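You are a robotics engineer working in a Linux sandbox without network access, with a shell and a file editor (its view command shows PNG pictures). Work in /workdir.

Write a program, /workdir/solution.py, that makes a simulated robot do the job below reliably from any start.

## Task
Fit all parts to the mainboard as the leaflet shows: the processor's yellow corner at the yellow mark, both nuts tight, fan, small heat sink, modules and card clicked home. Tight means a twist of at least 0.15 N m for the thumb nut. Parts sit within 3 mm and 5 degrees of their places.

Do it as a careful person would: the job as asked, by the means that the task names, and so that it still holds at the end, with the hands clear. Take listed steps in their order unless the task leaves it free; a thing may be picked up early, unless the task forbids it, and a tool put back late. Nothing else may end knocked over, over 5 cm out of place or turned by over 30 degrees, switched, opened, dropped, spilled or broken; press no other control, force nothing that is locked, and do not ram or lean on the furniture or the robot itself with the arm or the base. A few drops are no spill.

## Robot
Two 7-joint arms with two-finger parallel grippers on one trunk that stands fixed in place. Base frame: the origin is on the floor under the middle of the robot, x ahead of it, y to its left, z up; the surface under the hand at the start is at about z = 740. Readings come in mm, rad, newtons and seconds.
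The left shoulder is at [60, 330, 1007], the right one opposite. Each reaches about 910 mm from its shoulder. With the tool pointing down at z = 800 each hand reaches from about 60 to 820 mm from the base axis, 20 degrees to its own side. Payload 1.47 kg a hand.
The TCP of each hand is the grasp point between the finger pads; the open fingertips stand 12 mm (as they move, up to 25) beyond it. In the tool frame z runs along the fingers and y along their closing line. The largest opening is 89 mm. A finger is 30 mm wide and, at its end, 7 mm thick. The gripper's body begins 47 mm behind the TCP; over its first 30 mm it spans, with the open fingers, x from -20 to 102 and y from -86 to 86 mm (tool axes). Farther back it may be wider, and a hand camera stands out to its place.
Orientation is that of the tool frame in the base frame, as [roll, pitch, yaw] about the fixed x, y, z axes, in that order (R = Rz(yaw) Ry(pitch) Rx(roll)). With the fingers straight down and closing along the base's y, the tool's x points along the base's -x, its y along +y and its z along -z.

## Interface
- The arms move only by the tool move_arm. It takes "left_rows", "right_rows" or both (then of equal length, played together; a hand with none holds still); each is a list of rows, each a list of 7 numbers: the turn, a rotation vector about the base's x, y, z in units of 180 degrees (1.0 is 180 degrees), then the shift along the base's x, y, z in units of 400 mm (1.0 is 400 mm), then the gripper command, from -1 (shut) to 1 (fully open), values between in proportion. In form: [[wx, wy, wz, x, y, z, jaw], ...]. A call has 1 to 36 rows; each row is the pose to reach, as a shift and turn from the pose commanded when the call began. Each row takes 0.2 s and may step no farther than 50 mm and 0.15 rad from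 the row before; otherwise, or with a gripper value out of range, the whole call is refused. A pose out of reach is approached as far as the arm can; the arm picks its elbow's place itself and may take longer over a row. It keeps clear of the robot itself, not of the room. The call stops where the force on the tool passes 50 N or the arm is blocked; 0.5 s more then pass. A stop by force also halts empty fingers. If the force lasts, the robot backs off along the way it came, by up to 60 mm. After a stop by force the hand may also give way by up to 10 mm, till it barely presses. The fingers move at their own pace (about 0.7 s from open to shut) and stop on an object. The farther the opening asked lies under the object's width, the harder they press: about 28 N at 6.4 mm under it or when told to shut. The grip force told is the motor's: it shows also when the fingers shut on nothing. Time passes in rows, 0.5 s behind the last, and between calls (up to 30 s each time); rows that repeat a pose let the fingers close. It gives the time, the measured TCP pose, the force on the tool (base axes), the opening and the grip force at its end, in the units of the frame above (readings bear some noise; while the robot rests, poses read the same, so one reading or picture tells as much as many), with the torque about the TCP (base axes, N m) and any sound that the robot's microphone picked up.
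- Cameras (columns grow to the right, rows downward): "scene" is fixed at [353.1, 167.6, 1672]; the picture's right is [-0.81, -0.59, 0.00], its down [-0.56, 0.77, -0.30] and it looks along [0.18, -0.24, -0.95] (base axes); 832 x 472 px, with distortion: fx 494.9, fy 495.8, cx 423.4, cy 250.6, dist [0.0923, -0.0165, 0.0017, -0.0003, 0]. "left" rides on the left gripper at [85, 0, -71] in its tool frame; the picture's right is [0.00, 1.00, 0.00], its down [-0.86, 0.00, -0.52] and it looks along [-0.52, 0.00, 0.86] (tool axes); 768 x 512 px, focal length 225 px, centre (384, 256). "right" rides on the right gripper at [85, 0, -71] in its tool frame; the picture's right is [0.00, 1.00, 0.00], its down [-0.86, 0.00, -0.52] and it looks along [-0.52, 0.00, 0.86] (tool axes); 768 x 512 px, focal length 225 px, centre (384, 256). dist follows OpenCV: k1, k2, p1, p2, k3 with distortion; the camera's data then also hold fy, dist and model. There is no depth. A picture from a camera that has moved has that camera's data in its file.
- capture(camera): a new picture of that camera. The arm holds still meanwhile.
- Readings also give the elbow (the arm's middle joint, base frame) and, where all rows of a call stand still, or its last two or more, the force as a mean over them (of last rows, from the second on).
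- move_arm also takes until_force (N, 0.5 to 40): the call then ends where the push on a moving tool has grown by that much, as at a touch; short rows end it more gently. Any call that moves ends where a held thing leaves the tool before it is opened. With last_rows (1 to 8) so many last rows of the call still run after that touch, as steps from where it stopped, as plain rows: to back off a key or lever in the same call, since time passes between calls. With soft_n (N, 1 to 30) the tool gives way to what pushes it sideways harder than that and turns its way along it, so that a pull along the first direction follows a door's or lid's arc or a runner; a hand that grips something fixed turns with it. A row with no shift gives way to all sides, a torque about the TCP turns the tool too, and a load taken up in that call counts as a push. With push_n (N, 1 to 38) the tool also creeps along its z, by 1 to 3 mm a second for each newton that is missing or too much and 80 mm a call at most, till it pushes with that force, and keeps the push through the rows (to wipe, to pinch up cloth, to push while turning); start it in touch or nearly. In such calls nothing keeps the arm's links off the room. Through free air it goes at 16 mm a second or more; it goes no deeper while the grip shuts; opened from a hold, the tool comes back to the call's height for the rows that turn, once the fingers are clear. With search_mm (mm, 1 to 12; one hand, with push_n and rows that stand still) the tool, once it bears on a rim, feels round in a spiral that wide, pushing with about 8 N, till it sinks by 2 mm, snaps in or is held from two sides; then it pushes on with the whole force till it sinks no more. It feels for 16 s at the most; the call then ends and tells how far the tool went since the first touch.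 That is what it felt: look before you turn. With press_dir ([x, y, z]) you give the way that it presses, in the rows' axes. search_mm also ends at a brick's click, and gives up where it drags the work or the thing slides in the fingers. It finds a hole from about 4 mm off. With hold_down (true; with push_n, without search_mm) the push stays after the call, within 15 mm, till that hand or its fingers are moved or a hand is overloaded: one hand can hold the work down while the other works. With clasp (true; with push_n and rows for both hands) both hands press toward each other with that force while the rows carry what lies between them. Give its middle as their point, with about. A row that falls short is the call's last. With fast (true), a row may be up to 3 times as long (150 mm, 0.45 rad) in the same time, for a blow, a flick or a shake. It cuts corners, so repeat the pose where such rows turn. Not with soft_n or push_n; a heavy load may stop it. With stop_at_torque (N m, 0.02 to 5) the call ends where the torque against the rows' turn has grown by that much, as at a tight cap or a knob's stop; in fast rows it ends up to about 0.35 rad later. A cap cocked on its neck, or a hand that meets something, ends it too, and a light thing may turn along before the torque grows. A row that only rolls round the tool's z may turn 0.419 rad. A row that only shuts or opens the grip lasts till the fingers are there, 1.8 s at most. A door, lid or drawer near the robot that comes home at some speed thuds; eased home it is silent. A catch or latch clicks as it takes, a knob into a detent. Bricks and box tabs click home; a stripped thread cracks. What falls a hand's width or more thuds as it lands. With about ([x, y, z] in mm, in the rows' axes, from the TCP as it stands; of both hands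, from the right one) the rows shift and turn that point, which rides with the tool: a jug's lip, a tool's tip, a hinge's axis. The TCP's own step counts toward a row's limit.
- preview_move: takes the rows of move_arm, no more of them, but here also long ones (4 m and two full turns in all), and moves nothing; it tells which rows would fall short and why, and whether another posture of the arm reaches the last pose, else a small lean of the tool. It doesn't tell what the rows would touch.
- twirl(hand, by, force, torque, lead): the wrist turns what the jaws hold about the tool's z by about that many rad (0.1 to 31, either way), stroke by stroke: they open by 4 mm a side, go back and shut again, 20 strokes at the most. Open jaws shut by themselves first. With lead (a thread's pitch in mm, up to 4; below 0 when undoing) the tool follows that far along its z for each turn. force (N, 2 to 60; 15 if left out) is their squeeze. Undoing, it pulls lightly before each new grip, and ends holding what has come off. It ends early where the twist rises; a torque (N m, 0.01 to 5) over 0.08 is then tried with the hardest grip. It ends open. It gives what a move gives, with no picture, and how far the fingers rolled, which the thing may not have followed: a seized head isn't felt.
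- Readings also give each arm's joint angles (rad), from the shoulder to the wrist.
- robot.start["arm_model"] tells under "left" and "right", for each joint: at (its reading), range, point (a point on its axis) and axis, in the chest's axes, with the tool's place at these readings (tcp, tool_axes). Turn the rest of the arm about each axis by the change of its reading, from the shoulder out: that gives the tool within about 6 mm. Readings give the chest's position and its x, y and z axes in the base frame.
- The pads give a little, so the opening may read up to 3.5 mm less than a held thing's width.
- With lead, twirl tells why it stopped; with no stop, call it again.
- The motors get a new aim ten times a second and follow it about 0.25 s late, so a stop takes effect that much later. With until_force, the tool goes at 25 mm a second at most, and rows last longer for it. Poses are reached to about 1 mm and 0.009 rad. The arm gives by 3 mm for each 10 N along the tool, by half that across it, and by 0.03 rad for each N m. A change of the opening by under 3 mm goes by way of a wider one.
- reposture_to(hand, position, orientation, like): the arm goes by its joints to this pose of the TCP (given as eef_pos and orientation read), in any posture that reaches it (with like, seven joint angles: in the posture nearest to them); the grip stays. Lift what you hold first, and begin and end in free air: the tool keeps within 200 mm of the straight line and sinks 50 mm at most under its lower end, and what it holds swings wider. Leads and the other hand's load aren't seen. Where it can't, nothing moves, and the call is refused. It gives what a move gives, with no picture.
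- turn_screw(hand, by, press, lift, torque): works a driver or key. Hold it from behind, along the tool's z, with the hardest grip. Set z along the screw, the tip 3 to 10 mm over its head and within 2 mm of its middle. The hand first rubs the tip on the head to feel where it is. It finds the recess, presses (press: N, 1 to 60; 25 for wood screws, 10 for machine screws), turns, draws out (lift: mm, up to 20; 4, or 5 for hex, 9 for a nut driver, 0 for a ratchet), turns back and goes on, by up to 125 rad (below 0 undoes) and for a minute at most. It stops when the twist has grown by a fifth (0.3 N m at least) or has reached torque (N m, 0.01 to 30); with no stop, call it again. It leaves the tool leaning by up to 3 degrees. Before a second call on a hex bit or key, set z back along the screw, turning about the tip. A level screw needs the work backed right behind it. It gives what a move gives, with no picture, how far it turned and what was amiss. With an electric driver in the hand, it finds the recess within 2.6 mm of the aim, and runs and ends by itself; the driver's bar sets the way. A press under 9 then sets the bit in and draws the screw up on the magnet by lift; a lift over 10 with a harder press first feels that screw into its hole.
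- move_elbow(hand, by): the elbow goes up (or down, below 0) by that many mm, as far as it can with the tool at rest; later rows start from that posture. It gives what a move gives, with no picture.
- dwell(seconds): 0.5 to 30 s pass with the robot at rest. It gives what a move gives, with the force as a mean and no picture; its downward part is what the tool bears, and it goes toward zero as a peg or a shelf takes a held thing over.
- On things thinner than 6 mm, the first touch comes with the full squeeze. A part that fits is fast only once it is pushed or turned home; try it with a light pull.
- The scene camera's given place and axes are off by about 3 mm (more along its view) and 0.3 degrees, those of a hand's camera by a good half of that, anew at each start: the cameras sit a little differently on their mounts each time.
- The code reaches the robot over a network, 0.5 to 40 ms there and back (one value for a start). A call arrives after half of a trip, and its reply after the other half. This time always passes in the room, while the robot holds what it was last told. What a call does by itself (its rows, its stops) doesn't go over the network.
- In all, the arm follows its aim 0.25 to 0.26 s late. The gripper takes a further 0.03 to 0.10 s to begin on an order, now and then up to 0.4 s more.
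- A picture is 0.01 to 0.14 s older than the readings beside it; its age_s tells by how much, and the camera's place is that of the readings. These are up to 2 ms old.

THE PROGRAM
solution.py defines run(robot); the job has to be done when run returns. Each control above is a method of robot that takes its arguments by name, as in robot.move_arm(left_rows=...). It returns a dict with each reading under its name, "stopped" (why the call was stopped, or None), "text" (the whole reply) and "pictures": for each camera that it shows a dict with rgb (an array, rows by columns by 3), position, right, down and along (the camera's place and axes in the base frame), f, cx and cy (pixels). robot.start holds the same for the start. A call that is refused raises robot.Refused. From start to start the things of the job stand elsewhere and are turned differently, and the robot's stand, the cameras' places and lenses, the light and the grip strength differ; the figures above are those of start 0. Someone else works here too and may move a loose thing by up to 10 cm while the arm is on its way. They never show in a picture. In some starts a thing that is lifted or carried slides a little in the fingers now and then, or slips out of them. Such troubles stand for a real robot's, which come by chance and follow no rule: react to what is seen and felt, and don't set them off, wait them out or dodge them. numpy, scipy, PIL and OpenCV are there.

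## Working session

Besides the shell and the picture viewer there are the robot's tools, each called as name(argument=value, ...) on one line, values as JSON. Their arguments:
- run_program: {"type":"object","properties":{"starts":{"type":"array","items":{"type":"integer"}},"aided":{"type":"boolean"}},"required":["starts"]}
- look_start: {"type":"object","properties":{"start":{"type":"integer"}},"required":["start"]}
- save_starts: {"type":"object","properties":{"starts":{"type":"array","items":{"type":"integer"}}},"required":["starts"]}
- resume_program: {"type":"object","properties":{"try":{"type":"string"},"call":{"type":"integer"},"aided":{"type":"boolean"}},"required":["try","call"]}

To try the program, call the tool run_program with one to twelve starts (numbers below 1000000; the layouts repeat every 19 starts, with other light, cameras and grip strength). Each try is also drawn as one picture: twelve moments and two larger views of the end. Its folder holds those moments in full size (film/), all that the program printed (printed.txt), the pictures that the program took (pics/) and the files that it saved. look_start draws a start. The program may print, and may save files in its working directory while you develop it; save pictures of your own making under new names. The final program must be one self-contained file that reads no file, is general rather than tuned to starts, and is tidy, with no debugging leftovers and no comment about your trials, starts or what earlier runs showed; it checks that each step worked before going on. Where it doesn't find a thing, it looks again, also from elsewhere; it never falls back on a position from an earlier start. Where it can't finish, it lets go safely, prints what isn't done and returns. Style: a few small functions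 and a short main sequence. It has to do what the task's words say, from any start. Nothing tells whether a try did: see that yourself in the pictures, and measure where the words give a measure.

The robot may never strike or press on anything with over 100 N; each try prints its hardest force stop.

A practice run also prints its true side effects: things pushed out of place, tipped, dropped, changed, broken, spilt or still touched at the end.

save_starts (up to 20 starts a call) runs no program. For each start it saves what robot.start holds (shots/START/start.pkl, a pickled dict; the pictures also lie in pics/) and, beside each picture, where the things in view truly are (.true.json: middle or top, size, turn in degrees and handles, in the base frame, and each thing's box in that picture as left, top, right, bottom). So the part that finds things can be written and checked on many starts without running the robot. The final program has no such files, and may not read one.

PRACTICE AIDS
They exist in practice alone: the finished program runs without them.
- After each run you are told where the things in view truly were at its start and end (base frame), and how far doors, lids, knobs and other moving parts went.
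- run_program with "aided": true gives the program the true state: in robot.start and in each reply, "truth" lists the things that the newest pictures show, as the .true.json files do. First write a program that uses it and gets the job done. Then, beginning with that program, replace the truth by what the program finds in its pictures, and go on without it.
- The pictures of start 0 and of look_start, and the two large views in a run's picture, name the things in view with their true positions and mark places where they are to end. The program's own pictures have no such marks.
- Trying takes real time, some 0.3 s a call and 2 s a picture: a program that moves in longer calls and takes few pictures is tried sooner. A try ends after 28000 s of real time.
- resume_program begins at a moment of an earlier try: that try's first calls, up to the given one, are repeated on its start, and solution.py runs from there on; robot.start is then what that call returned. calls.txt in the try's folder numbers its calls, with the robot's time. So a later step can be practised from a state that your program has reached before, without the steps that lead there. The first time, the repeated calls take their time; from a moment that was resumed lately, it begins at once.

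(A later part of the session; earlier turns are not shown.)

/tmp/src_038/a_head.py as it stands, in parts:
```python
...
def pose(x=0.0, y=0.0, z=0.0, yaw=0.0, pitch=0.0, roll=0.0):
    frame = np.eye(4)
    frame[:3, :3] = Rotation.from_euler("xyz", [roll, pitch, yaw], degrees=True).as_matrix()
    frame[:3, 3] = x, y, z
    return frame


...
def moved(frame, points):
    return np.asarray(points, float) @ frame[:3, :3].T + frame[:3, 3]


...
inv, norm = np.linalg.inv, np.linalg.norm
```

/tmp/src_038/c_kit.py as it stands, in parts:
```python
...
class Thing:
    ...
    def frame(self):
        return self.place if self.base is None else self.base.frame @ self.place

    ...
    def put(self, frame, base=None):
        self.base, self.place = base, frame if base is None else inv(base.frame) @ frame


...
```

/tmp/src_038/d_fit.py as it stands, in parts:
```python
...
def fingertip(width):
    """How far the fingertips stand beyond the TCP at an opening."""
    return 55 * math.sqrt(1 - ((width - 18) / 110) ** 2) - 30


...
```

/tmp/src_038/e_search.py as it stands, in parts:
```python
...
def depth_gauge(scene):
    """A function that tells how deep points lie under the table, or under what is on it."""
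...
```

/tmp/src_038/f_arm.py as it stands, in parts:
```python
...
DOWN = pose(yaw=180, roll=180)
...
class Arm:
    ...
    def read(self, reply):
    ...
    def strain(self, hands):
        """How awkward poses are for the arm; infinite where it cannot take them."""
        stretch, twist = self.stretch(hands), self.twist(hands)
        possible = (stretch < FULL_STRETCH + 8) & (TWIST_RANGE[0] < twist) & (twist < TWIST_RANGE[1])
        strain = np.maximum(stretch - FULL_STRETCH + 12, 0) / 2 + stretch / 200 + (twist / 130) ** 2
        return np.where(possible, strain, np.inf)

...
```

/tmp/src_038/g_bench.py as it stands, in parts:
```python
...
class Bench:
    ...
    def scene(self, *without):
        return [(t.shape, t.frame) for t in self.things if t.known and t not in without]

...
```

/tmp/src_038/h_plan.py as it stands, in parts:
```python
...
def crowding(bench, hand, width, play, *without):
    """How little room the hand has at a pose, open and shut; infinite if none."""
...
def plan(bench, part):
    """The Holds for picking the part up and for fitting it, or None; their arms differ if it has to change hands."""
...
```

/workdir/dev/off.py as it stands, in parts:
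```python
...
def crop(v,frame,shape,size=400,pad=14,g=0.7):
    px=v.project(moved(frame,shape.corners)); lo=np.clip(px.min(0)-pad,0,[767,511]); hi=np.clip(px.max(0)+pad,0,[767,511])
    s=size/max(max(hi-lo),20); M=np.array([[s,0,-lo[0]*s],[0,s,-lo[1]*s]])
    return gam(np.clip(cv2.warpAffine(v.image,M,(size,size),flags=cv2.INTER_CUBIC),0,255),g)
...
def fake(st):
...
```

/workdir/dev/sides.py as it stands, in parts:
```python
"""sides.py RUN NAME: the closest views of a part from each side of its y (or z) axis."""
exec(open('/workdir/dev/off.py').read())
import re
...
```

run_program(starts=[255,256,257,258,259,260,261,262,263,264,267,269])

```text
start 255: the program ran to its end; ended at 1019 s after 655 calls; force stops 0; side effects: none; picture: runs/038_start255/film.png
truly, at the start (base frame, mm): mainboard middle [662.0, 79.0, 762.0], turned -92.0 degrees; processor middle [539.0, -97.0, 761.0], turned -71.0 degrees; large heat sink middle [781.0, -75.0, 755.0], turned -163.0 degrees; clock cell middle [588.0, -78.0, 758.0], turned -71.0 degrees; thumb nut middle [549.0, -151.0, 764.0], turned -71.0 degrees; thumb nut middle [592.0, -136.0, 764.0], turned -71.0 degrees; processor fan middle [788.0, 231.0, 747.0], turned -162.0 degrees; small heat sink middle [723.0, 213.0, 749.0], turned 179.0 degrees; flash module middle [640.0, -88.0, 767.0], turned -71.0 degrees; video card middle [597.0, 218.0, 777.0], turned -8.0 degrees; memory module middle [607.0, 290.0, 764.0], turned -8.0 degrees; memory module middle [602.0, 256.0, 764.0], turned -8.0 degrees; card holder middle [602.0, 256.0, 749.0], turned -98.0 degrees; parts holder middle [588.0, -106.0, 751.0], turned -71.0 degrees; blue lead middle [567.0, -273.0, 742.0]; large red button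 middle [608.0, 510.0, 755.0], turned -90.0 degrees
truly, at the end (base frame, mm): mainboard middle [662.0, 79.0, 762.0], turned -92.0 degrees; large heat sink middle [680.0, 78.0, 782.0], turned -93.0 degrees; clock cell middle [639.0, 27.0, 757.0], turned -134.0 degrees; thumb nut middle [682.0, 129.0, 789.0], turned 36.0 degrees; thumb nut middle [678.0, 29.0, 789.0], turned 2.0 degrees; processor fan middle [680.0, 78.0, 799.0], turned 88.0 degrees; small heat sink middle [649.0, 146.0, 766.0], turned 178.0 degrees; flash module middle [717.0, 10.0, 776.0], turned -92.0 degrees; video card middle [597.0, 218.0, 777.0], turned -8.0 degrees; memory module middle [607.0, 290.0, 764.0], turned -8.0 degrees; memory module middle [602.0, 256.0, 764.0], turned -8.0 degrees; blue lead middle [567.0, -273.0, 742.0]; red lead middle [567.0, -388.0, 742.0]; card holder middle [602.0, 256.0, 749.0], turned -98.0 degrees; large red button middle [608.0, 510.0, 755.0], turned -90.0 degrees; blue plug middle [690.0, -312.0, 746.0], turned -90.0 degrees
Looking again, because the clock cell slipped out of the fingers.
Looking again, because the clock cell slipped out of the fingers.
Looking again, because the clock cell had to be pushed free.
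Looking again, because the fingers missed the clock cell.
Stopped, because the clock cell lies out of the fingers' reach. Not done: clock cell, video card, first memory module, second memory module

start 256: the program ran to its end; ended at 944 s after 708 calls; force stops 0; side effects: none; picture: runs/038_start256/film.png
truly, at the start (base frame, mm): mainboard middle [624.0, 24.0, 762.0], turned -92.0 degrees; processor middle [504.0, -170.0, 761.0], turned -97.0 degrees; large heat sink middle [711.0, -166.0, 755.0], turned 38.0 degrees; clock cell middle [556.0, -174.0, 758.0], turned -97.0 degrees; thumb nut middle [489.0, -223.0, 764.0], turned -97.0 degrees; thumb nut middle [535.0, -228.0, 764.0], turned -97.0 degrees; processor fan middle [744.0, 211.0, 747.0], turned 102.0 degrees; small heat sink middle [791.0, -11.0, 749.0], turned 158.0 degrees; flash module middle [598.0, -205.0, 767.0], turned -97.0 degrees; video card middle [613.0, 175.0, 777.0], turned -1.0 degrees; memory module middle [614.0, 248.0, 764.0], turned -1.0 degrees; memory module middle [614.0, 213.0, 764.0], turned -1.0 degrees; parts holder middle [545.0, -199.0, 751.0], turned -97.0 degrees; blue lead middle [518.0, -323.0, 742.0]; card holder middle [614.0, 214.0, 749.0], turned -91.0 degrees; blue plug middle [641.0, -284.0, 746.0], turned -90.0 degrees
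truly, at the end (base frame, mm): mainboard middle [623.0, 24.0, 762.0], turned -92.0 degrees; large heat sink middle [640.0, 24.0, 782.0], turned 88.0 degrees; clock cell middle [682.0, 90.0, 766.0], turned -92.0 degrees; thumb nut middle [642.0, 73.0, 789.0], turned -22.0 degrees; thumb nut middle [639.0, -27.0, 790.0], turned 103.0 degrees; processor fan middle [640.0, 24.0, 799.0], turned 88.0 degrees; small heat sink middle [610.0, 90.0, 766.0], turned 178.0 degrees; flash module middle [679.0, -46.0, 776.0], turned -92.0 degrees; video card middle [692.0, 22.0, 786.0], turned -91.0 degrees; memory module middle [555.0, 26.0, 773.0], turned -92.0 degrees; memory module middle [580.0, 25.0, 773.0], turned -91.0 degrees; blue lead middle [518.0, -323.0, 742.0]; red lead middle [517.0, -437.0, 742.0]; parts holder middle [544.0, -199.0, 751.0], turned -97.0 degrees; blue plug middle [641.0, -284.0, 746.0], turned -90.0 degrees; card holder middle [614.0, 216.0, 749.0], turned -90.0 degrees
Looking again, because the processor slipped out of the fingers.
All parts are fitted, the nuts are tight and 6 catches hold.

start 257: the program ran to its end; ended at 926 s after 710 calls; force stops 0; side effects: none; picture: runs/038_start257/film.png
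truly, at the start (base frame, mm): mainboard middle [597.0, 58.0, 762.0], turned -86.0 degrees; processor middle [504.0, -95.0, 761.0], turned -84.0 degrees; large heat sink middle [756.0, 6.0, 755.0], turned 107.0 degrees; clock cell middle [556.0, -87.0, 758.0], turned -84.0 degrees; thumb nut middle [502.0, -149.0, 764.0], turned -84.0 degrees; thumb nut middle [548.0, -144.0, 764.0], turned -84.0 degrees; processor fan middle [771.0, 231.0, 747.0], turned 26.0 degrees; small heat sink middle [783.0, 167.0, 749.0], turned 2.0 degrees; flash module middle [604.0, -108.0, 767.0], turned -84.0 degrees; video card middle [601.0, 214.0, 777.0], turned -8.0 degrees; memory module middle [611.0, 286.0, 764.0], turned -8.0 degrees; memory module middle [606.0, 251.0, 764.0], turned -8.0 degrees; parts holder middle [551.0, -114.0, 751.0], turned -84.0 degrees; card holder middle [606.0, 252.0, 749.0], turned -98.0 degrees; blue lead middle [517.0, -273.0, 742.0]; blue plug middle [640.0, -234.0, 746.0], turned -90.0 degrees
truly, at the end (base frame, mm): mainboard middle [597.0, 58.0, 762.0], turned -86.0 degrees; large heat sink middle [615.0, 60.0, 782.0], turned 94.0 degrees; clock cell middle [649.0, 129.0, 766.0], turned -86.0 degrees; thumb nut middle [611.0, 109.0, 789.0], turned 83.0 degrees; thumb nut middle [618.0, 9.0, 790.0], turned 93.0 degrees; processor fan middle [615.0, 60.0, 799.0], turned 4.0 degrees; small heat sink middle [577.0, 123.0, 766.0], turned 4.0 degrees; flash module middle [660.0, -6.0, 776.0], turned -86.0 degrees; video card middle [666.0, 63.0, 787.0], turned -86.0 degrees; memory module middle [530.0, 53.0, 773.0], turned -86.0 degrees; memory module middle [554.0, 55.0, 773.0], turned -86.0 degrees; blue lead middle [517.0, -273.0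, 742.0]; red lead middle [517.0, -388.0, 742.0]; card holder middle [606.0, 253.0, 749.0], turned -99.0 degrees; blue plug middle [640.0, -312.0, 746.0], turned -90.0 degrees; red plug middle [640.0, -349.0, 746.0], turned -90.0 degrees
All parts are fitted, the nuts are tight and 6 catches hold.

start 258: the program ran to its end; ended at 832 s after 631 calls; force stops 0; side effects: none; picture: runs/038_start258/film.png
truly, at the start (base frame, mm): mainboard middle [597.0, -83.0, 762.0], turned -98.0 degrees; processor middle [423.0, -249.0, 761.0], turned -96.0 degrees; large heat sink middle [739.0, -269.0, 755.0], turned -98.0 degrees; clock cell middle [474.0, -252.0, 758.0], turned -96.0 degrees; thumb nut middle [409.0, -302.0, 764.0], turned -96.0 degrees; thumb nut middle [455.0, -307.0, 764.0], turned -96.0 degrees; processor fan middle [733.0, 116.0, 747.0], turned 38.0 degrees; small heat sink middle [753.0, -22.0, 749.0], turned 71.0 degrees; flash module middle [518.0, -282.0, 767.0], turned -96.0 degrees; video card middle [581.0, 59.0, 777.0], turned -4.0 degrees; memory module middle [586.0, 132.0, 764.0], turned -4.0 degrees; memory module middle [584.0, 97.0, 764.0], turned -4.0 degrees; card holder middle [584.0, 97.0, 749.0], turned -94.0 degrees; parts holder middle [464.0, -277.0, 751.0], turned -96.0 degrees; blue lead middle [468.0, -423.0, 742.0]; blue plug middle [591.0, -384.0, 746.0], turned -90.0 degrees
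truly, at the end (base frame, mm): mainboard middle [597.0, -84.0, 762.0], turned -98.0 degrees; large heat sink middle [614.0, -85.0, 782.0], turned -98.0 degrees; clock cell middle [663.0, -25.0, 767.0], turned -98.0 degrees; thumb nut middle [621.0, -37.0, 789.0], turned -27.0 degrees; thumb nut middle [607.0, -136.0, 790.0], turned 62.0 degrees; processor fan middle [614.0, -85.0, 799.0], turned -8.0 degrees; small heat sink middle [591.0, -16.0, 766.0], turned 82.0 degrees; flash module middle [644.0, -160.0, 776.0], turned -98.0 degrees; video card middle [665.0, -94.0, 786.0], turned -98.0 degrees; memory module middle [530.0, -74.0, 773.0], turned -98.0 degrees; memory module middle [554.0, -78.0, 773.0], turned -98.0 degrees; parts holder middle [464.0, -277.0, 751.0], turned -96.0 degrees; blue lead middle [468.0, -423.0, 742.0]; blue plug middle [591.0, -384.0, 746.0], turned -90.0 degrees; red lead middle [467.0, -537.0, 742.0]; blue plug middle [591.0, -462.0, 746.0], turned -90.0 degrees
All parts are fitted, the nuts are tight and 6 catches hold.

start 259: the program ran to its end; ended at 826 s after 646 calls; force stops 0; side effects: none; picture: runs/038_start259/film.png
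truly, at the start (base frame, mm): mainboard middle [566.0, -16.0, 762.0], turned -90.0 degrees; processor middle [457.0, -175.0, 761.0], turned -78.0 degrees; large heat sink middle [676.0, -199.0, 755.0], turned -92.0 degrees; clock cell middle [508.0, -162.0, 758.0], turned -78.0 degrees; thumb nut middle [460.0, -230.0, 764.0], turned -78.0 degrees; thumb nut middle [505.0, -220.0, 764.0], turned -78.0 degrees; processor fan middle [732.0, 124.0, 747.0], turned 153.0 degrees; small heat sink middle [736.0, 17.0, 749.0], turned -45.0 degrees; flash module middle [558.0, -179.0, 767.0], turned -78.0 degrees; video card middle [521.0, 105.0, 777.0], turned -3.0 degrees; memory module middle [525.0, 178.0, 764.0], turned -3.0 degrees; memory module middle [523.0, 143.0, 764.0], turned -3.0 degrees; parts holder middle [505.0, -190.0, 751.0], turned -78.0 degrees; card holder middle [523.0, 144.0, 749.0], turned -93.0 degrees; blue lead middle [468.0, -373.0, 742.0]; blue plug middle [591.0, -334.0, 746.0], turned -90.0 degrees
truly, at the end (base frame, mm): mainboard middle [566.0, -16.0, 762.0], turned -90.0 degrees; large heat sink middle [584.0, -17.0, 783.0], turned -89.0 degrees; clock cell middle [623.0, 52.0, 766.0], turned -90.0 degrees; thumb nut middle [584.0, 34.0, 789.0], turned 145.0 degrees; thumb nut middle [584.0, -66.0, 790.0], turned -90.0 degrees; processor fan middle [584.0, -16.0, 800.0], turned -179.0 degrees; small heat sink middle [550.0, 49.0, 766.0], turned 1.0 degrees; flash module middle [624.0, -84.0, 776.0], turned -90.0 degrees; video card middle [635.0, -16.0, 786.0], turned -89.0 degrees; memory module middle [499.0, -17.0, 773.0], turned -90.0 degrees; memory module middle [523.0, -17.0, 773.0], turned -90.0 degrees; blue lead middle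 [468.0, -373.0, 742.0]; large red button middle [508.0, 410.0, 755.0], turned -90.0 degrees; parts holder middle [505.0, -190.0, 751.0], turned -78.0 degrees; large blue button middle [508.0, 470.0, 755.0], turned -90.0 degrees; large green button middle [568.0, 410.0, 755.0], turned -90.0 degrees
All parts are fitted, the nuts are tight and 6 catches hold.

start 260: the program ran to its end; ended at 1003 s after 759 calls; force stops 0; side effects: none; picture: runs/038_start260/film.png
truly, at the start (base frame, mm): mainboard middle [550.0, -37.0, 762.0], turned -94.0 degrees; processor middle [499.0, -203.0, 761.0], turned -82.0 degrees; large heat sink middle [712.0, -212.0, 755.0], turned 175.0 degrees; clock cell middle [550.0, -194.0, 758.0], turned -82.0 degrees; thumb nut middle [498.0, -257.0, 764.0], turned -82.0 degrees; thumb nut middle [544.0, -251.0, 764.0], turned -82.0 degrees; processor fan middle [730.0, 156.0, 747.0], turned 87.0 degrees; small heat sink middle [605.0, 147.0, 749.0], turned -134.0 degrees; flash module middle [599.0, -213.0, 767.0], turned -82.0 degrees; video card middle [465.0, 106.0, 777.0], turned 5.0 degrees; memory module middle [460.0, 179.0, 764.0], turned 5.0 degrees; memory module middle [462.0, 144.0, 764.0], turned 5.0 degrees; parts holder middle [546.0, -221.0, 751.0], turned -82.0 degrees; card holder middle [462.0, 144.0, 749.0], turned -85.0 degrees; blue lead middle [468.0, -373.0, 742.0]; blue plug middle [591.0, -334.0, 746.0], turned -90.0 degrees
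truly, at the end (base frame, mm): mainboard middle [549.0, -37.0, 762.0], turned -93.0 degrees; large heat sink middle [567.0, -37.0, 782.0], turned -93.0 degrees; clock cell middle [611.0, 28.0, 767.0], turned -93.0 degrees; thumb nut middle [570.0, 12.0, 789.0], turned -23.0 degrees; thumb nut middle [564.0, -88.0, 790.0], turned 77.0 degrees; processor fan middle [567.0, -37.0, 799.0], turned 86.0 degrees; small heat sink middle [538.0, 30.0, 766.0], turned -94.0 degrees; flash module middle [603.0, -108.0, 776.0], turned -93.0 degrees; video card middle [618.0, -41.0, 786.0], turned -93.0 degrees; memory module middle [483.0, -33.0, 773.0], turned -93.0 degrees; memory module middle [507.0, -34.0, 774.0], turned -94.0 degrees; blue lead middle [468.0, -373.0, 742.0]; large red button middle [508.0, 410.0, 755.0], turned -90.0 degrees; large blue button middle [508.0, 470.0, 755.0], turned -90.0 degrees; parts holder middle [545.0, -222.0, 751.0], turned -83.0 degrees; large green button middle [568.0, 410.0, 755.0], turned -90.0 degrees
Looking again, because the first memory module slipped out of the fingers.
All parts are fitted, the nuts are tight and 6 catches hold.

start 261: the program ran to its end; ended at 949 s after 704 calls; force stops 0; side effects: none; picture: runs/038_start261/film.png
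truly, at the start (base frame, mm): mainboard middle [582.0, 7.0, 762.0], turned -89.0 degrees; processor middle [461.0, -139.0, 761.0], turned -94.0 degrees; large heat sink middle [712.0, -128.0, 755.0], turned -178.0 degrees; clock cell middle [513.0, -141.0, 758.0], turned -94.0 degrees; thumb nut middle [449.0, -193.0, 764.0], turned -94.0 degrees; thumb nut middle [495.0, -196.0, 764.0], turned -94.0 degrees; processor fan middle [630.0, 191.0, 747.0], turned -52.0 degrees; small heat sink middle [737.0, 21.0, 749.0], turned -42.0 degrees; flash module middle [557.0, -169.0, 767.0], turned -94.0 degrees; video card middle [455.0, 154.0, 777.0], turned -10.0 degrees; memory module middle [468.0, 226.0, 764.0], turned -10.0 degrees; memory module middle [462.0, 192.0, 764.0], turned -10.0 degrees; card holder middle [462.0, 192.0, 749.0], turned -100.0 degrees; parts holder middle [503.0, -166.0, 751.0], turned -94.0 degrees; blue lead middle [467.0, -323.0, 742.0]; large red button middle [508.0, 460.0, 755.0], turned -90.0 degrees
truly, at the end (base frame, mm): mainboard middle [582.0, 7.0, 762.0], turned -89.0 degrees; large heat sink middle [600.0, 9.0, 782.0], turned -89.0 degrees; clock cell middle [638.0, 77.0, 766.0], turned -89.0 degrees; thumb nut middle [598.0, 58.0, 789.0], turned 16.0 degrees; thumb nut middle [601.0, -42.0, 790.0], turned 15.0 degrees; processor fan middle [600.0, 9.0, 799.0], turned -178.0 degrees; small heat sink middle [565.0, 73.0, 766.0], turned 1.0 degrees; flash module middle [641.0, -59.0, 776.0], turned -89.0 degrees; video card middle [651.0, 9.0, 787.0], turned -89.0 degrees; memory module middle [514.0, 6.0, 773.0], turned -88.0 degrees; memory module middle [538.0, 6.0, 773.0], turned -89.0 degrees; blue lead middle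 [467.0, -323.0, 742.0]; red lead middle [467.0, -438.0, 742.0]; card holder middle [461.0, 191.0, 749.0], turned -99.0 degrees; blue plug middle [590.0, -284.0, 746.0], turned -90.0 degrees; parts holder middle [503.0, -166.0, 751.0], turned -94.0 degrees
Looking again, because the fan slipped out of the fingers.
Looking again, because the clock cell slipped out of the fingers.
All parts are fitted, the nuts are tight and 6 catches hold.

start 262: the program ran to its end; ended at 860 s after 654 calls; force stops 0; side effects: none; picture: runs/038_start262/film.png
truly, at the start (base frame, mm): mainboard middle [553.0, -38.0, 762.0], turned -86.0 degrees; processor middle [426.0, -197.0, 761.0], turned -108.0 degrees; large heat sink middle [658.0, -251.0, 755.0], turned -34.0 degrees; clock cell middle [476.0, -211.0, 758.0], turned -108.0 degrees; thumb nut middle [402.0, -246.0, 764.0], turned -108.0 degrees; thumb nut middle [446.0, -260.0, 764.0], turned -108.0 degrees; processor fan middle [705.0, 161.0, 747.0], turned 82.0 degrees; small heat sink middle [689.0, 45.0, 749.0], turned 43.0 degrees; flash module middle [512.0, -250.0, 767.0], turned -108.0 degrees; video card middle [465.0, 90.0, 777.0], turned 3.0 degrees; memory module middle [460.0, 163.0, 764.0], turned 3.0 degrees; memory module middle [463.0, 128.0, 764.0], turned 3.0 degrees; card holder middle [462.0, 128.0, 749.0], turned -87.0 degrees; large red button middle [508.0, 410.0, 755.0], turned -90.0 degrees; parts holder middle [460.0, -234.0, 751.0], turned -108.0 degrees; large green button middle [568.0, 410.0, 755.0], turned -90.0 degrees
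truly, at the end (base frame, mm): mainboard middle [552.0, -38.0, 762.0], turned -86.0 degrees; large heat sink middle [570.0, -36.0, 782.0], turned -87.0 degrees; clock cell middle [606.0, 34.0, 766.0], turned -87.0 degrees; thumb nut middle [567.0, 13.0, 789.0], turned 28.0 degrees; thumb nut middle [574.0, -87.0, 790.0], turned 121.0 degrees; processor fan middle [570.0, -36.0, 799.0], turned 93.0 degrees; small heat sink middle [533.0, 27.0, 766.0], turned 94.0 degrees; flash module middle [615.0, -102.0, 776.0], turned -86.0 degrees; video card middle [622.0, -33.0, 786.0], turned -87.0 degrees; memory module middle [486.0, -42.0, 773.0], turned -86.0 degrees; memory module middle [509.0, -41.0, 773.0], turned -86.0 degrees; blue lead middle [468.0, -373.0, 742.0]; parts holder middle [461.0, -234.0, 751.0], turned -108.0 degrees; large red button middle [508.0, 410.0, 755.0], turned -90.0 degrees; large green button middle [568.0, 410.0, 755.0], turned -90.0 degrees; red lead middle [467.0, -487.0, 742.0]
All parts are fitted, the nuts are tight and 6 catches hold.

start 263: the program ran to its end; ended at 1017 s after 746 calls; force stops 0; side effects: none; picture: runs/038_start263/film.png
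truly, at the start (base frame, mm): mainboard middle [589.0, 20.0, 762.0], turned -95.0 degrees; processor middle [436.0, -131.0, 761.0], turned -104.0 degrees; large heat sink middle [673.0, -196.0, 755.0], turned 168.0 degrees; clock cell middle [487.0, -142.0, 758.0], turned -104.0 degrees; thumb nut middle [415.0, -181.0, 764.0], turned -104.0 degrees; thumb nut middle [460.0, -192.0, 764.0], turned -104.0 degrees; processor fan middle [682.0, 162.0, 747.0], turned 80.0 degrees; small heat sink middle [617.0, 186.0, 749.0], turned -164.0 degrees; flash module middle [525.0, -178.0, 767.0], turned -104.0 degrees; video card middle [484.0, 157.0, 777.0], turned 1.0 degrees; memory module middle [483.0, 230.0, 764.0], turned 1.0 degrees; memory module middle [483.0, 195.0, 764.0], turned 1.0 degrees; parts holder middle [473.0, -165.0, 751.0], turned -104.0 degrees; blue plug middle [591.0, -284.0, 746.0], turned -90.0 degrees; blue lead middle [468.0, -323.0, 742.0]; card holder middle [483.0, 196.0, 749.0], turned -89.0 degrees
truly, at the end (base frame, mm): mainboard middle [589.0, 20.0, 762.0], turned -95.0 degrees; large heat sink middle [606.0, 19.0, 782.0], turned 85.0 degrees; clock cell middle [651.0, 82.0, 766.0], turned -95.0 degrees; thumb nut middle [610.0, 68.0, 789.0], turned 1.0 degrees; thumb nut middle [603.0, -31.0, 790.0], turned 102.0 degrees; processor fan middle [606.0, 19.0, 799.0], turned 85.0 degrees; small heat sink middle [579.0, 87.0, 766.0], turned 175.0 degrees; flash module middle [641.0, -53.0, 777.0], turned -94.0 degrees; video card middle [658.0, 14.0, 786.0], turned -94.0 degrees; memory module middle [521.0, 25.0, 773.0], turned -95.0 degrees; memory module middle [546.0, 23.0, 773.0], turned -95.0 degrees; blue lead middle [468.0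, -323.0, 742.0]; red lead middle [467.0, -437.0, 742.0]; card holder middle [483.0, 196.0, 749.0], turned -89.0 degrees; parts holder middle [473.0, -165.0, 751.0], turned -104.0 degrees; blue plug middle [591.0, -284.0, 746.0], turned -90.0 degrees
Looking again, because the processor slipped out of the fingers.
Looking again, because the fingers missed the large heat sink.
All parts are fitted, the nuts are tight and 6 catches hold.

start 264: the program ran to its end; ended at 1093 s after 802 calls; force stops 0; side effects: none; picture: runs/038_start264/film.png
truly, at the start (base frame, mm): mainboard middle [690.0, -32.0, 762.0], turned -91.0 degrees; processor middle [504.0, -207.0, 761.0], turned -90.0 degrees; large heat sink middle [810.0, -224.0, 755.0], turned 10.0 degrees; clock cell middle [556.0, -205.0, 758.0], turned -90.0 degrees; thumb nut middle [496.0, -261.0, 764.0], turned -90.0 degrees; thumb nut middle [542.0, -261.0, 764.0], turned -90.0 degrees; processor fan middle [744.0, 121.0, 747.0], turned -160.0 degrees; small heat sink middle [831.0, 13.0, 749.0], turned -109.0 degrees; flash module middle [602.0, -231.0, 767.0], turned -90.0 degrees; video card middle [556.0, 100.0, 777.0], turned -6.0 degrees; memory module middle [563.0, 172.0, 764.0], turned -6.0 degrees; memory module middle [559.0, 138.0, 764.0], turned -6.0 degrees; parts holder middle [548.0, -231.0, 751.0], turned -90.0 degrees; card holder middle [559.0, 138.0, 749.0], turned -96.0 degrees; blue lead middle [568.0, -373.0, 742.0]; blue plug middle [691.0, -334.0, 746.0], turned -90.0 degrees
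truly, at the end (base frame, mm): mainboard middle [690.0, -31.0, 762.0], turned -91.0 degrees; large heat sink middle [708.0, -31.0, 782.0], turned 88.0 degrees; clock cell middle [749.0, 36.0, 767.0], turned -91.0 degrees; thumb nut middle [709.0, 18.0, 789.0], turned 113.0 degrees; thumb nut middle [707.0, -82.0, 790.0], turned 70.0 degrees; processor fan middle [708.0, -31.0, 799.0], turned 89.0 degrees; small heat sink middle [676.0, 35.0, 766.0], turned -91.0 degrees; flash module middle [746.0, -100.0, 776.0], turned -91.0 degrees; video card middle [759.0, -32.0, 786.0], turned -92.0 degrees; memory module middle [623.0, -30.0, 773.0], turned -91.0 degrees; memory module middle [647.0, -30.0, 774.0], turned -91.0 degrees; parts holder middle [547.0, -231.0, 751.0], turned -90.0 degrees; blue lead middle [568.0, -373.0, 742.0]; red lead middle [567.0, -487.0, 742.0]; card holder middle [559.0, 138.0, 749.0], turned -96.0 degrees; large green button middle [668.0, 410.0, 755.0], turned -90.0 degrees
All parts are fitted, the nuts are tight and 6 catches hold.

start 267: the program ran to its end; ended at 954 s after 723 calls; force stops 0; side effects: none; picture: runs/038_start267/film.png
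truly, at the start (base frame, mm): mainboard middle [541.0, -25.0, 762.0], turned -87.0 degrees; processor middle [442.0, -175.0, 761.0], turned -111.0 degrees; large heat sink middle [664.0, -225.0, 755.0], turned -6.0 degrees; clock cell middle [491.0, -192.0, 758.0], turned -111.0 degrees; thumb nut middle [415.0, -223.0, 764.0], turned -111.0 degrees; thumb nut middle [458.0, -239.0, 764.0], turned -111.0 degrees; processor fan middle [665.0, 202.0, 747.0], turned -135.0 degrees; small heat sink middle [748.0, 8.0, 749.0], turned 121.0 degrees; flash module middle [524.0, -233.0, 767.0], turned -111.0 degrees; video card middle [526.0, 109.0, 777.0], turned 5.0 degrees; memory module middle [519.0, 181.0, 764.0], turned 5.0 degrees; memory module middle [522.0, 147.0, 764.0], turned 5.0 degrees; parts holder middle [474.0, -213.0, 751.0], turned -111.0 degrees; card holder middle [522.0, 147.0, 749.0], turned -85.0 degrees; blue lead middle [468.0, -373.0, 742.0]; blue plug middle [591.0, -334.0, 746.0], turned -90.0 degrees
truly, at the end (base frame, mm): mainboard middle [541.0, -24.0, 762.0], turned -87.0 degrees; large heat sink middle [560.0, -22.0, 782.0], turned 93.0 degrees; clock cell middle [595.0, 48.0, 766.0], turned -86.0 degrees; thumb nut middle [556.0, 27.0, 789.0], turned 90.0 degrees; thumb nut middle [562.0, -73.0, 790.0], turned -150.0 degrees; processor fan middle [560.0, -22.0, 799.0], turned -177.0 degrees; small heat sink middle [522.0, 41.0, 766.0], turned -176.0 degrees; flash module middle [603.0, -89.0, 775.0], turned -86.0 degrees; video card middle [611.0, -20.0, 787.0], turned -87.0 degrees; memory module middle [474.0, -28.0, 773.0], turned -87.0 degrees; memory module middle [498.0, -27.0, 773.0], turned -86.0 degrees; blue lead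 middle [468.0, -373.0, 742.0]; parts holder middle [474.0, -213.0, 751.0], turned -111.0 degrees; blue plug middle [591.0, -334.0, 746.0], turned -90.0 degrees; large green button middle [568.0, 410.0, 755.0], turned -90.0 degrees; red lead middle [467.0, -487.0, 742.0]
Looking again, because the processor slipped out of the fingers.
All parts are fitted, the nuts are tight and 6 catches hold.

start 269: the program ran to its end; ended at 1031 s after 720 calls; force stops 0; side effects: none; picture: runs/038_start269/film.png
truly, at the start (base frame, mm): mainboard middle [622.0, -76.0, 762.0], turned -96.0 degrees; processor middle [482.0, -233.0, 761.0], turned -113.0 degrees; large heat sink middle [754.0, -252.0, 755.0], turned 47.0 degrees; clock cell middle [530.0, -252.0, 758.0], turned -113.0 degrees; thumb nut middle [453.0, -280.0, 764.0], turned -113.0 degrees; thumb nut middle [495.0, -298.0, 764.0], turned -113.0 degrees; processor fan middle [692.0, 77.0, 747.0], turned -149.0 degrees; small heat sink middle [770.0, 16.0, 749.0], turned 117.0 degrees; flash module middle [562.0, -294.0, 767.0], turned -113.0 degrees; video card middle [529.0, 61.0, 777.0], turned -8.0 degrees; memory module middle [539.0, 133.0, 764.0], turned -8.0 degrees; memory module middle [534.0, 99.0, 764.0], turned -8.0 degrees; card holder middle [534.0, 99.0, 749.0], turned -98.0 degrees; parts holder middle [513.0, -273.0, 751.0], turned -113.0 degrees; large red button middle [558.0, 360.0, 755.0], turned -90.0 degrees; large green button middle [618.0, 360.0, 755.0], turned -90.0 degrees
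truly, at the end (base frame, mm): mainboard middle [621.0, -77.0, 762.0], turned -96.0 degrees; large heat sink middle [639.0, -78.0, 782.0], turned 84.0 degrees; clock cell middle [687.0, -15.0, 766.0], turned -96.0 degrees; thumb nut middle [645.0, -29.0, 789.0], turned -4.0 degrees; thumb nut middle [634.0, -128.0, 790.0], turned 129.0 degrees; processor fan middle [639.0, -78.0, 799.0], turned 174.0 degrees; small heat sink middle [614.0, -10.0, 766.0], turned 84.0 degrees; flash module middle [671.0, -151.0, 776.0], turned -96.0 degrees; video card middle [690.0, -84.0, 786.0], turned -96.0 degrees; memory module middle [555.0, -70.0, 773.0], turned -96.0 degrees; memory module middle [579.0, -72.0, 773.0], turned -96.0 degrees; parts holder middle [513.0, -273.0, 751.0], turned -113.0 degrees; large red button middle [558.0, 360.0, 755.0], turned -90.0 degrees; blue lead middle [518.0, -423.0, 742.0]; large blue button middle [558.0, 420.0, 755.0], turned -90.0 degrees; large green button middle [618.0, 360.0, 755.0], turned -90.0 degrees
Looking again, because the large heat sink slipped out of the fingers.
Looking again, because the large heat sink slipped out of the fingers.
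Looking again, because the large heat sink slipped out of the fingers.
All parts are fitted, the nuts are tight and 6 catches hold.
```

```bash
cd /workdir; ls runs/038_start255/film runs/038_start269/film | head -40; ls runs/038_start255/pics/*.png | tail -12; python3 - <<'E'
import glob
from PIL import Image, ImageDraw
ims=[]
for s in (255,256,257,258,259,260,261,262,263,264,267,269):
    f=sorted(glob.glob(f'runs/038_start{s}/pics/*.png'),key=lambda p:int(p.split('/')[-1].split('_')[0]))[-1]
    im=Image.open(f).convert('RGB').crop((144,30,624,400)); ImageDraw.Draw(im).text((4,4),str(s),fill=(255,0,255)); ims.append(im)
M=Image.new('RGB',(480*4,370*3))
for i,im in enumerate(ims): M.paste(im,(i%4*480,i//4*370))
M.save('/tmp/ends.png')
E
```

```text
runs/038_start255/film:
00_0s.png
01_53s.png
02_76s.png
03_126s.png
04_177s.png
05_249s.png
06_311s.png
07_433s.png
08_595s.png
09_778s.png
10_871s.png
11_1019s.png

runs/038_start269/film:
00_0s.png
01_49s.png
02_73s.png
03_119s.png
04_151s.png
05_236s.png
06_315s.png
07_456s.png
08_562s.png
09_768s.png
10_897s.png
11_1031s.png
runs/038_start255/pics/645_left.png
runs/038_start255/pics/648_left.png
runs/038_start255/pics/652_left.png
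runs/038_start255/pics/655_left.png
runs/038_start255/pics/658_left.png
runs/038_start255/pics/663_right.png
runs/038_start255/pics/690_left.png
runs/038_start255/pics/693_left.png
runs/038_start255/pics/696_left.png
runs/038_start255/pics/701_left.png
runs/038_start255/pics/704_left.png
runs/038_start255/pics/707_left.png
```

View /tmp/ends.png

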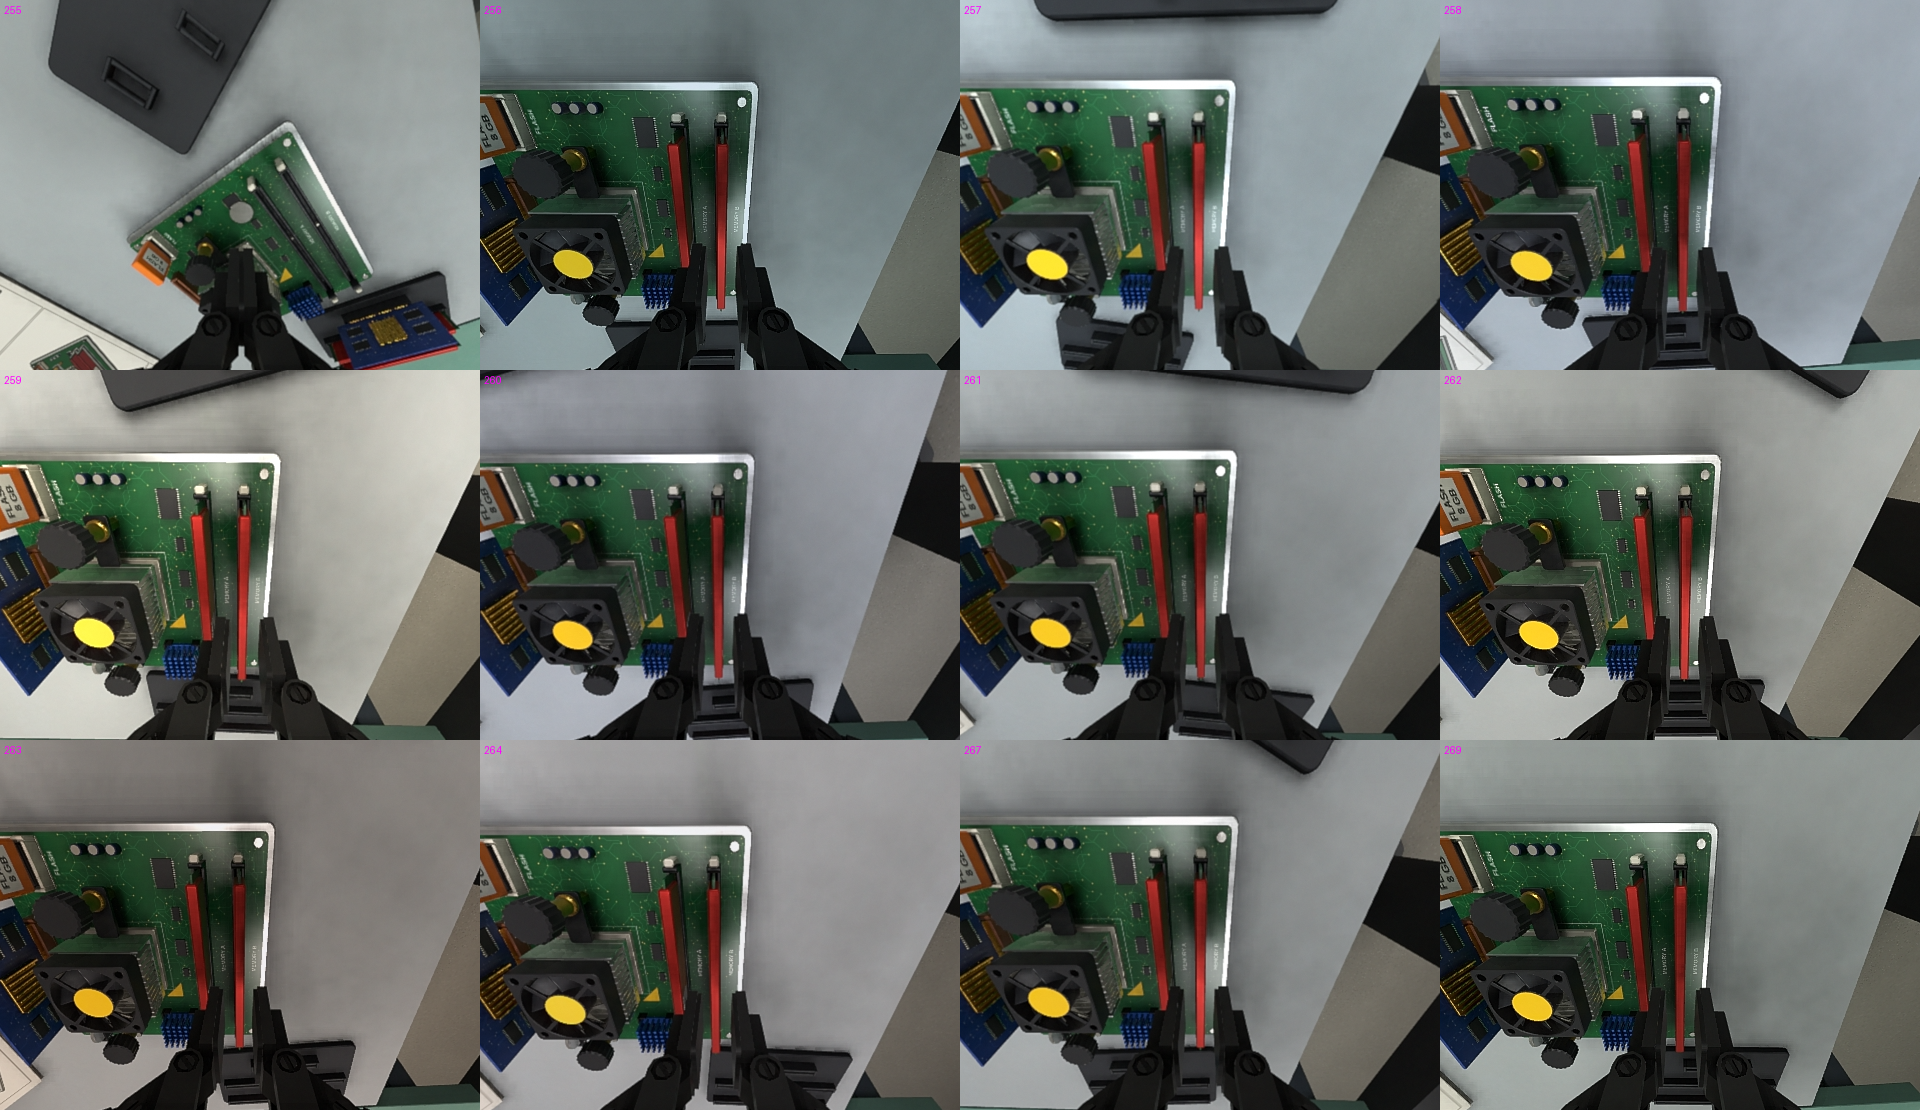

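View /workdir/runs/038_start269/film.png

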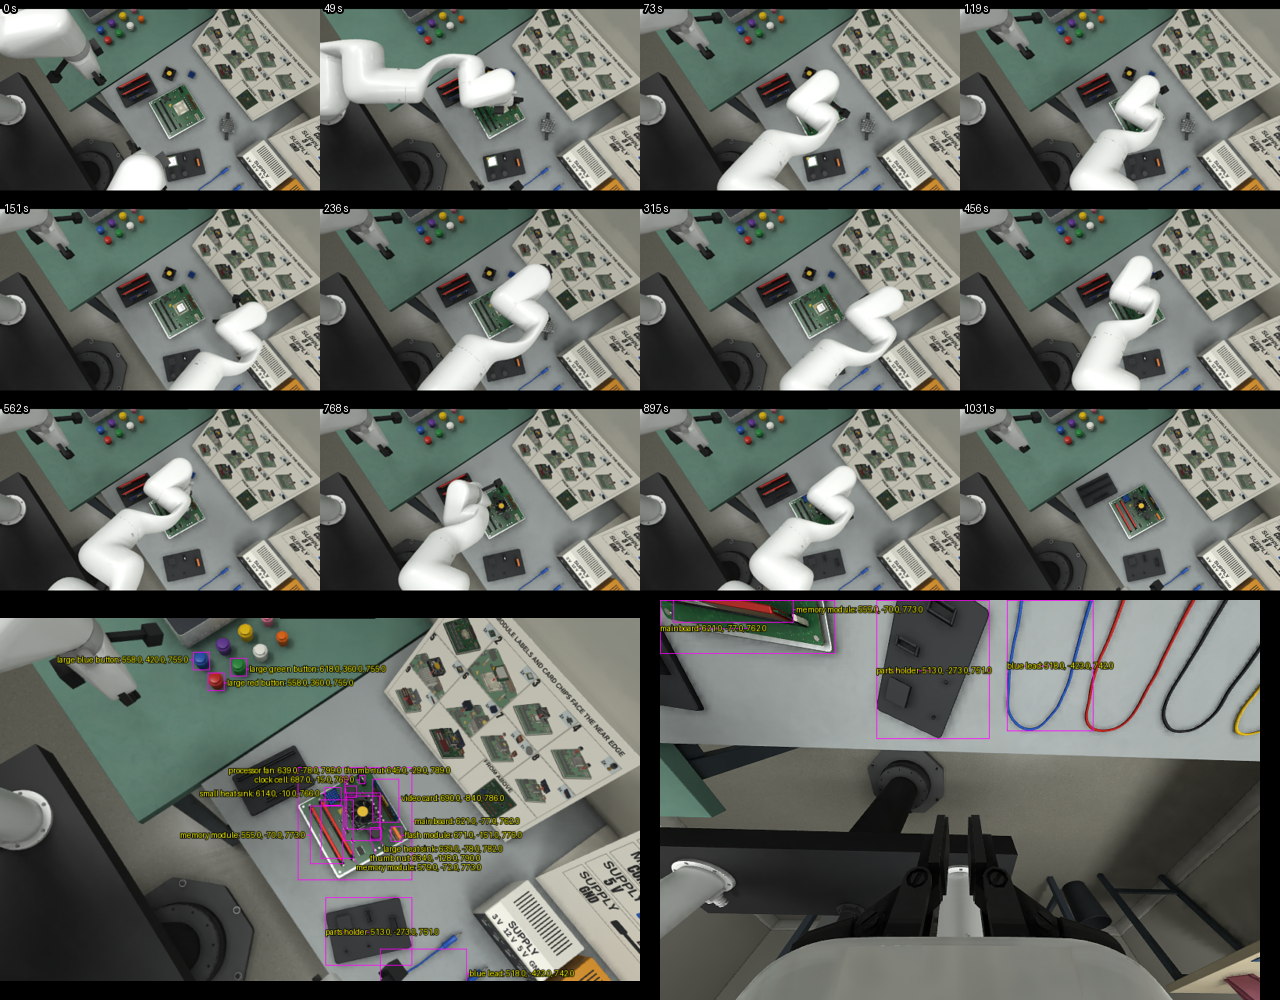

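```bash
cd /workdir; export OMP_NUM_THREADS=1; awk '/===== large/,/RESULT lost the fingers/' runs/036_start244/log.txt | grep -v let_go | cut -c1-200 | head -12; grep "plan large" runs/036_start244/log.txt; cat > /tmp/c1.py <<'E'
exec(open('/workdir/dev/off.py').read())
b=fake(8); b.board.put(pose(662,79,740,-92.3))
for q in b.parts[:7]: q.put(b.board.frame@q.seat,b.board)
part=b.parts[7]; part.put(pose(639,27,757)); part.fallen=True; print(inv(b.board.frame)@part.frame[:,3])
t=time.time(); print(plan(b,part),time.time()-t)
bench=b; arm=b.arms[1]; middle=moved(part.frame, part.shape.middle)
corners, covered, sweeps = moved(part.frame, part.shape.dots), depth_gauge(bench.scene(part)), []
for angle, turn, aside, depth in itertools.product(range(0, 360, 15), range(0, 360, 90), (-7, 0, 7), (2,)):
    way, height = pose(yaw=angle)[:3, 0], corners[:, 2].max() - depth
    hand = pose(*middle[:2], height + fingertip(0), angle) @ pose(y=aside, yaw=turn) @ DOWN
    back = ((middle - corners[corners[:, 2] > height - 1]) @ way).max() + (18.5 if turn % 180 == 0 else 11)
    path = [pose(*way * along) @ hand for along in np.linspace(-back, 30 - back, 4)]
    c=[crowding(bench, frame, 0, 0, part) for frame in path]
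    ground = covered(corners + way * np.reshape((10, 20, 35), (3, 1, 1)))
    if np.isfinite(c[:3]).all(): print(angle,turn,aside,np.round(c,1),np.round([a.strain(hand) for a in b.arms],1),np.interp(ground, (-15, 0, 6), (-30, 0, 54)).mean().round(1))
E
timeout 60 python3 /tmp/c1.py | head -40
```

```text
  ===== large heat sink
  plan large heat sink 10.9 [r 7.1 w52 tip [0.  0.  7.6] tilt 0 st 552 tw 24] [r 3.8 w52 tip [0.  0.  7.6] tilt 0 st 573 tw -53]
  #80 154s l cross n17  at [400.4 319.6 958.4] e [ 0.4 -0.4 -1.6] [0.2 0.  0.1] f [-0.4  0.2 -0.1] w 0.0 q7 -0.01 tw 0 st 331  
  #81 158s r cross n12  at [ 672.6 -196.1  815.1] e [-0.5 -0.2  0.2] [ 0.1 -0.1  0.2] f [ 0.  -0.4 -0.3] w 62.8 q7 0.37 tw 25 st 554  
  #83 look v014
  judge large heat sink [ 672.4 -196.2  740. ] yaw -12.1 tilt [-0.  0.] moved [-0.6 -0.4 -0.  -0.   0.   0. ] edges 0.69 like 0.74
      truth-est [-0.4  0.2  2.2] yaw 168.0 tilt 0
  #84 160s r take n2  at [ 671.6 -195.3  795. ] e [-0.8  0.9  0.1] [ 0.1 -0.1  0.3] f [ 0.5  0.3 -0.3] w 62.8 q7 0.37 tw 25 st 552  
  #85 162s r take n8 {'until_force': 5} at [ 671.5 -194.7  777.9] e [-0.9  1.5  8. ] [-0.2 -0.   0.3] f [-1.3  2.6  0.4] w 62.8 q7 0.37 tw 25 st 551  stopped in row 7 (right hand): the force on the to
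  #86 163s r unload n1  at [ 671.6 -194.7  778. ] e [ 0.2 -0.2 -0. ] [ 0.1 -0.   0. ] f [-0.4  2.2  1.3] w 62.8 q7 0.37 tw 25 st 551  
  #87 164s r unload n1  at [ 671.6 -194.7  778. ] e [ 0.2 -0.3 -0.4] [0.1 0.  0. ] f [-0.6  2.8  0.1] w 62.8 q7 0.37 tw 25 st 551  
  #88 164s r unload n1  at [ 671.6 -195.6  779.1] e [ 0.1 -1.3  0.8] [ 0.  -0.   0.1] f [-0.9  2.2  0.9] w 62.8 q7 0.37 tw 25 st 551  
  plan large heat sink 10.9 [r 7.1 w52 tip [0.  0.  7.6] tilt 0 st 552 tw 24] [r 3.8 w52 tip [0.  0.  7.6] tilt 0 st 573 tw -53]
  plan large heat sink 12.4 [r 6.3 w52 tip [0.  0.  7.6] tilt 0 st 551 tw -66] [r 6.2 w52 tip [0.  0.  7.6] tilt 0 st 573 tw 37]
[ 52.88 -20.89  17.     1.  ]
  plan clock cell 80.0
(None, None) 4.268950462341309
```

```bash
cd /workdir; python3 - <<'E'
import glob
from PIL import Image, ImageDraw
fs=sorted(glob.glob('runs/038_start255/pics/*.png'),key=lambda p:int(p.split('/')[-1].split('_')[0]))
fs=fs[-30:][1::2]
M=Image.new('RGB',(380*5,320*3))
for i,f in enumerate(fs):
    im=Image.open(f).convert('RGB').crop((194,60,574,380)); ImageDraw.Draw(im).text((4,4),f.split('/')[-1],fill=(255,0,255)); M.paste(im,(i%5*380,i//5*320))
M.save('/tmp/c255.png')
E
```

```text
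(no output)
```

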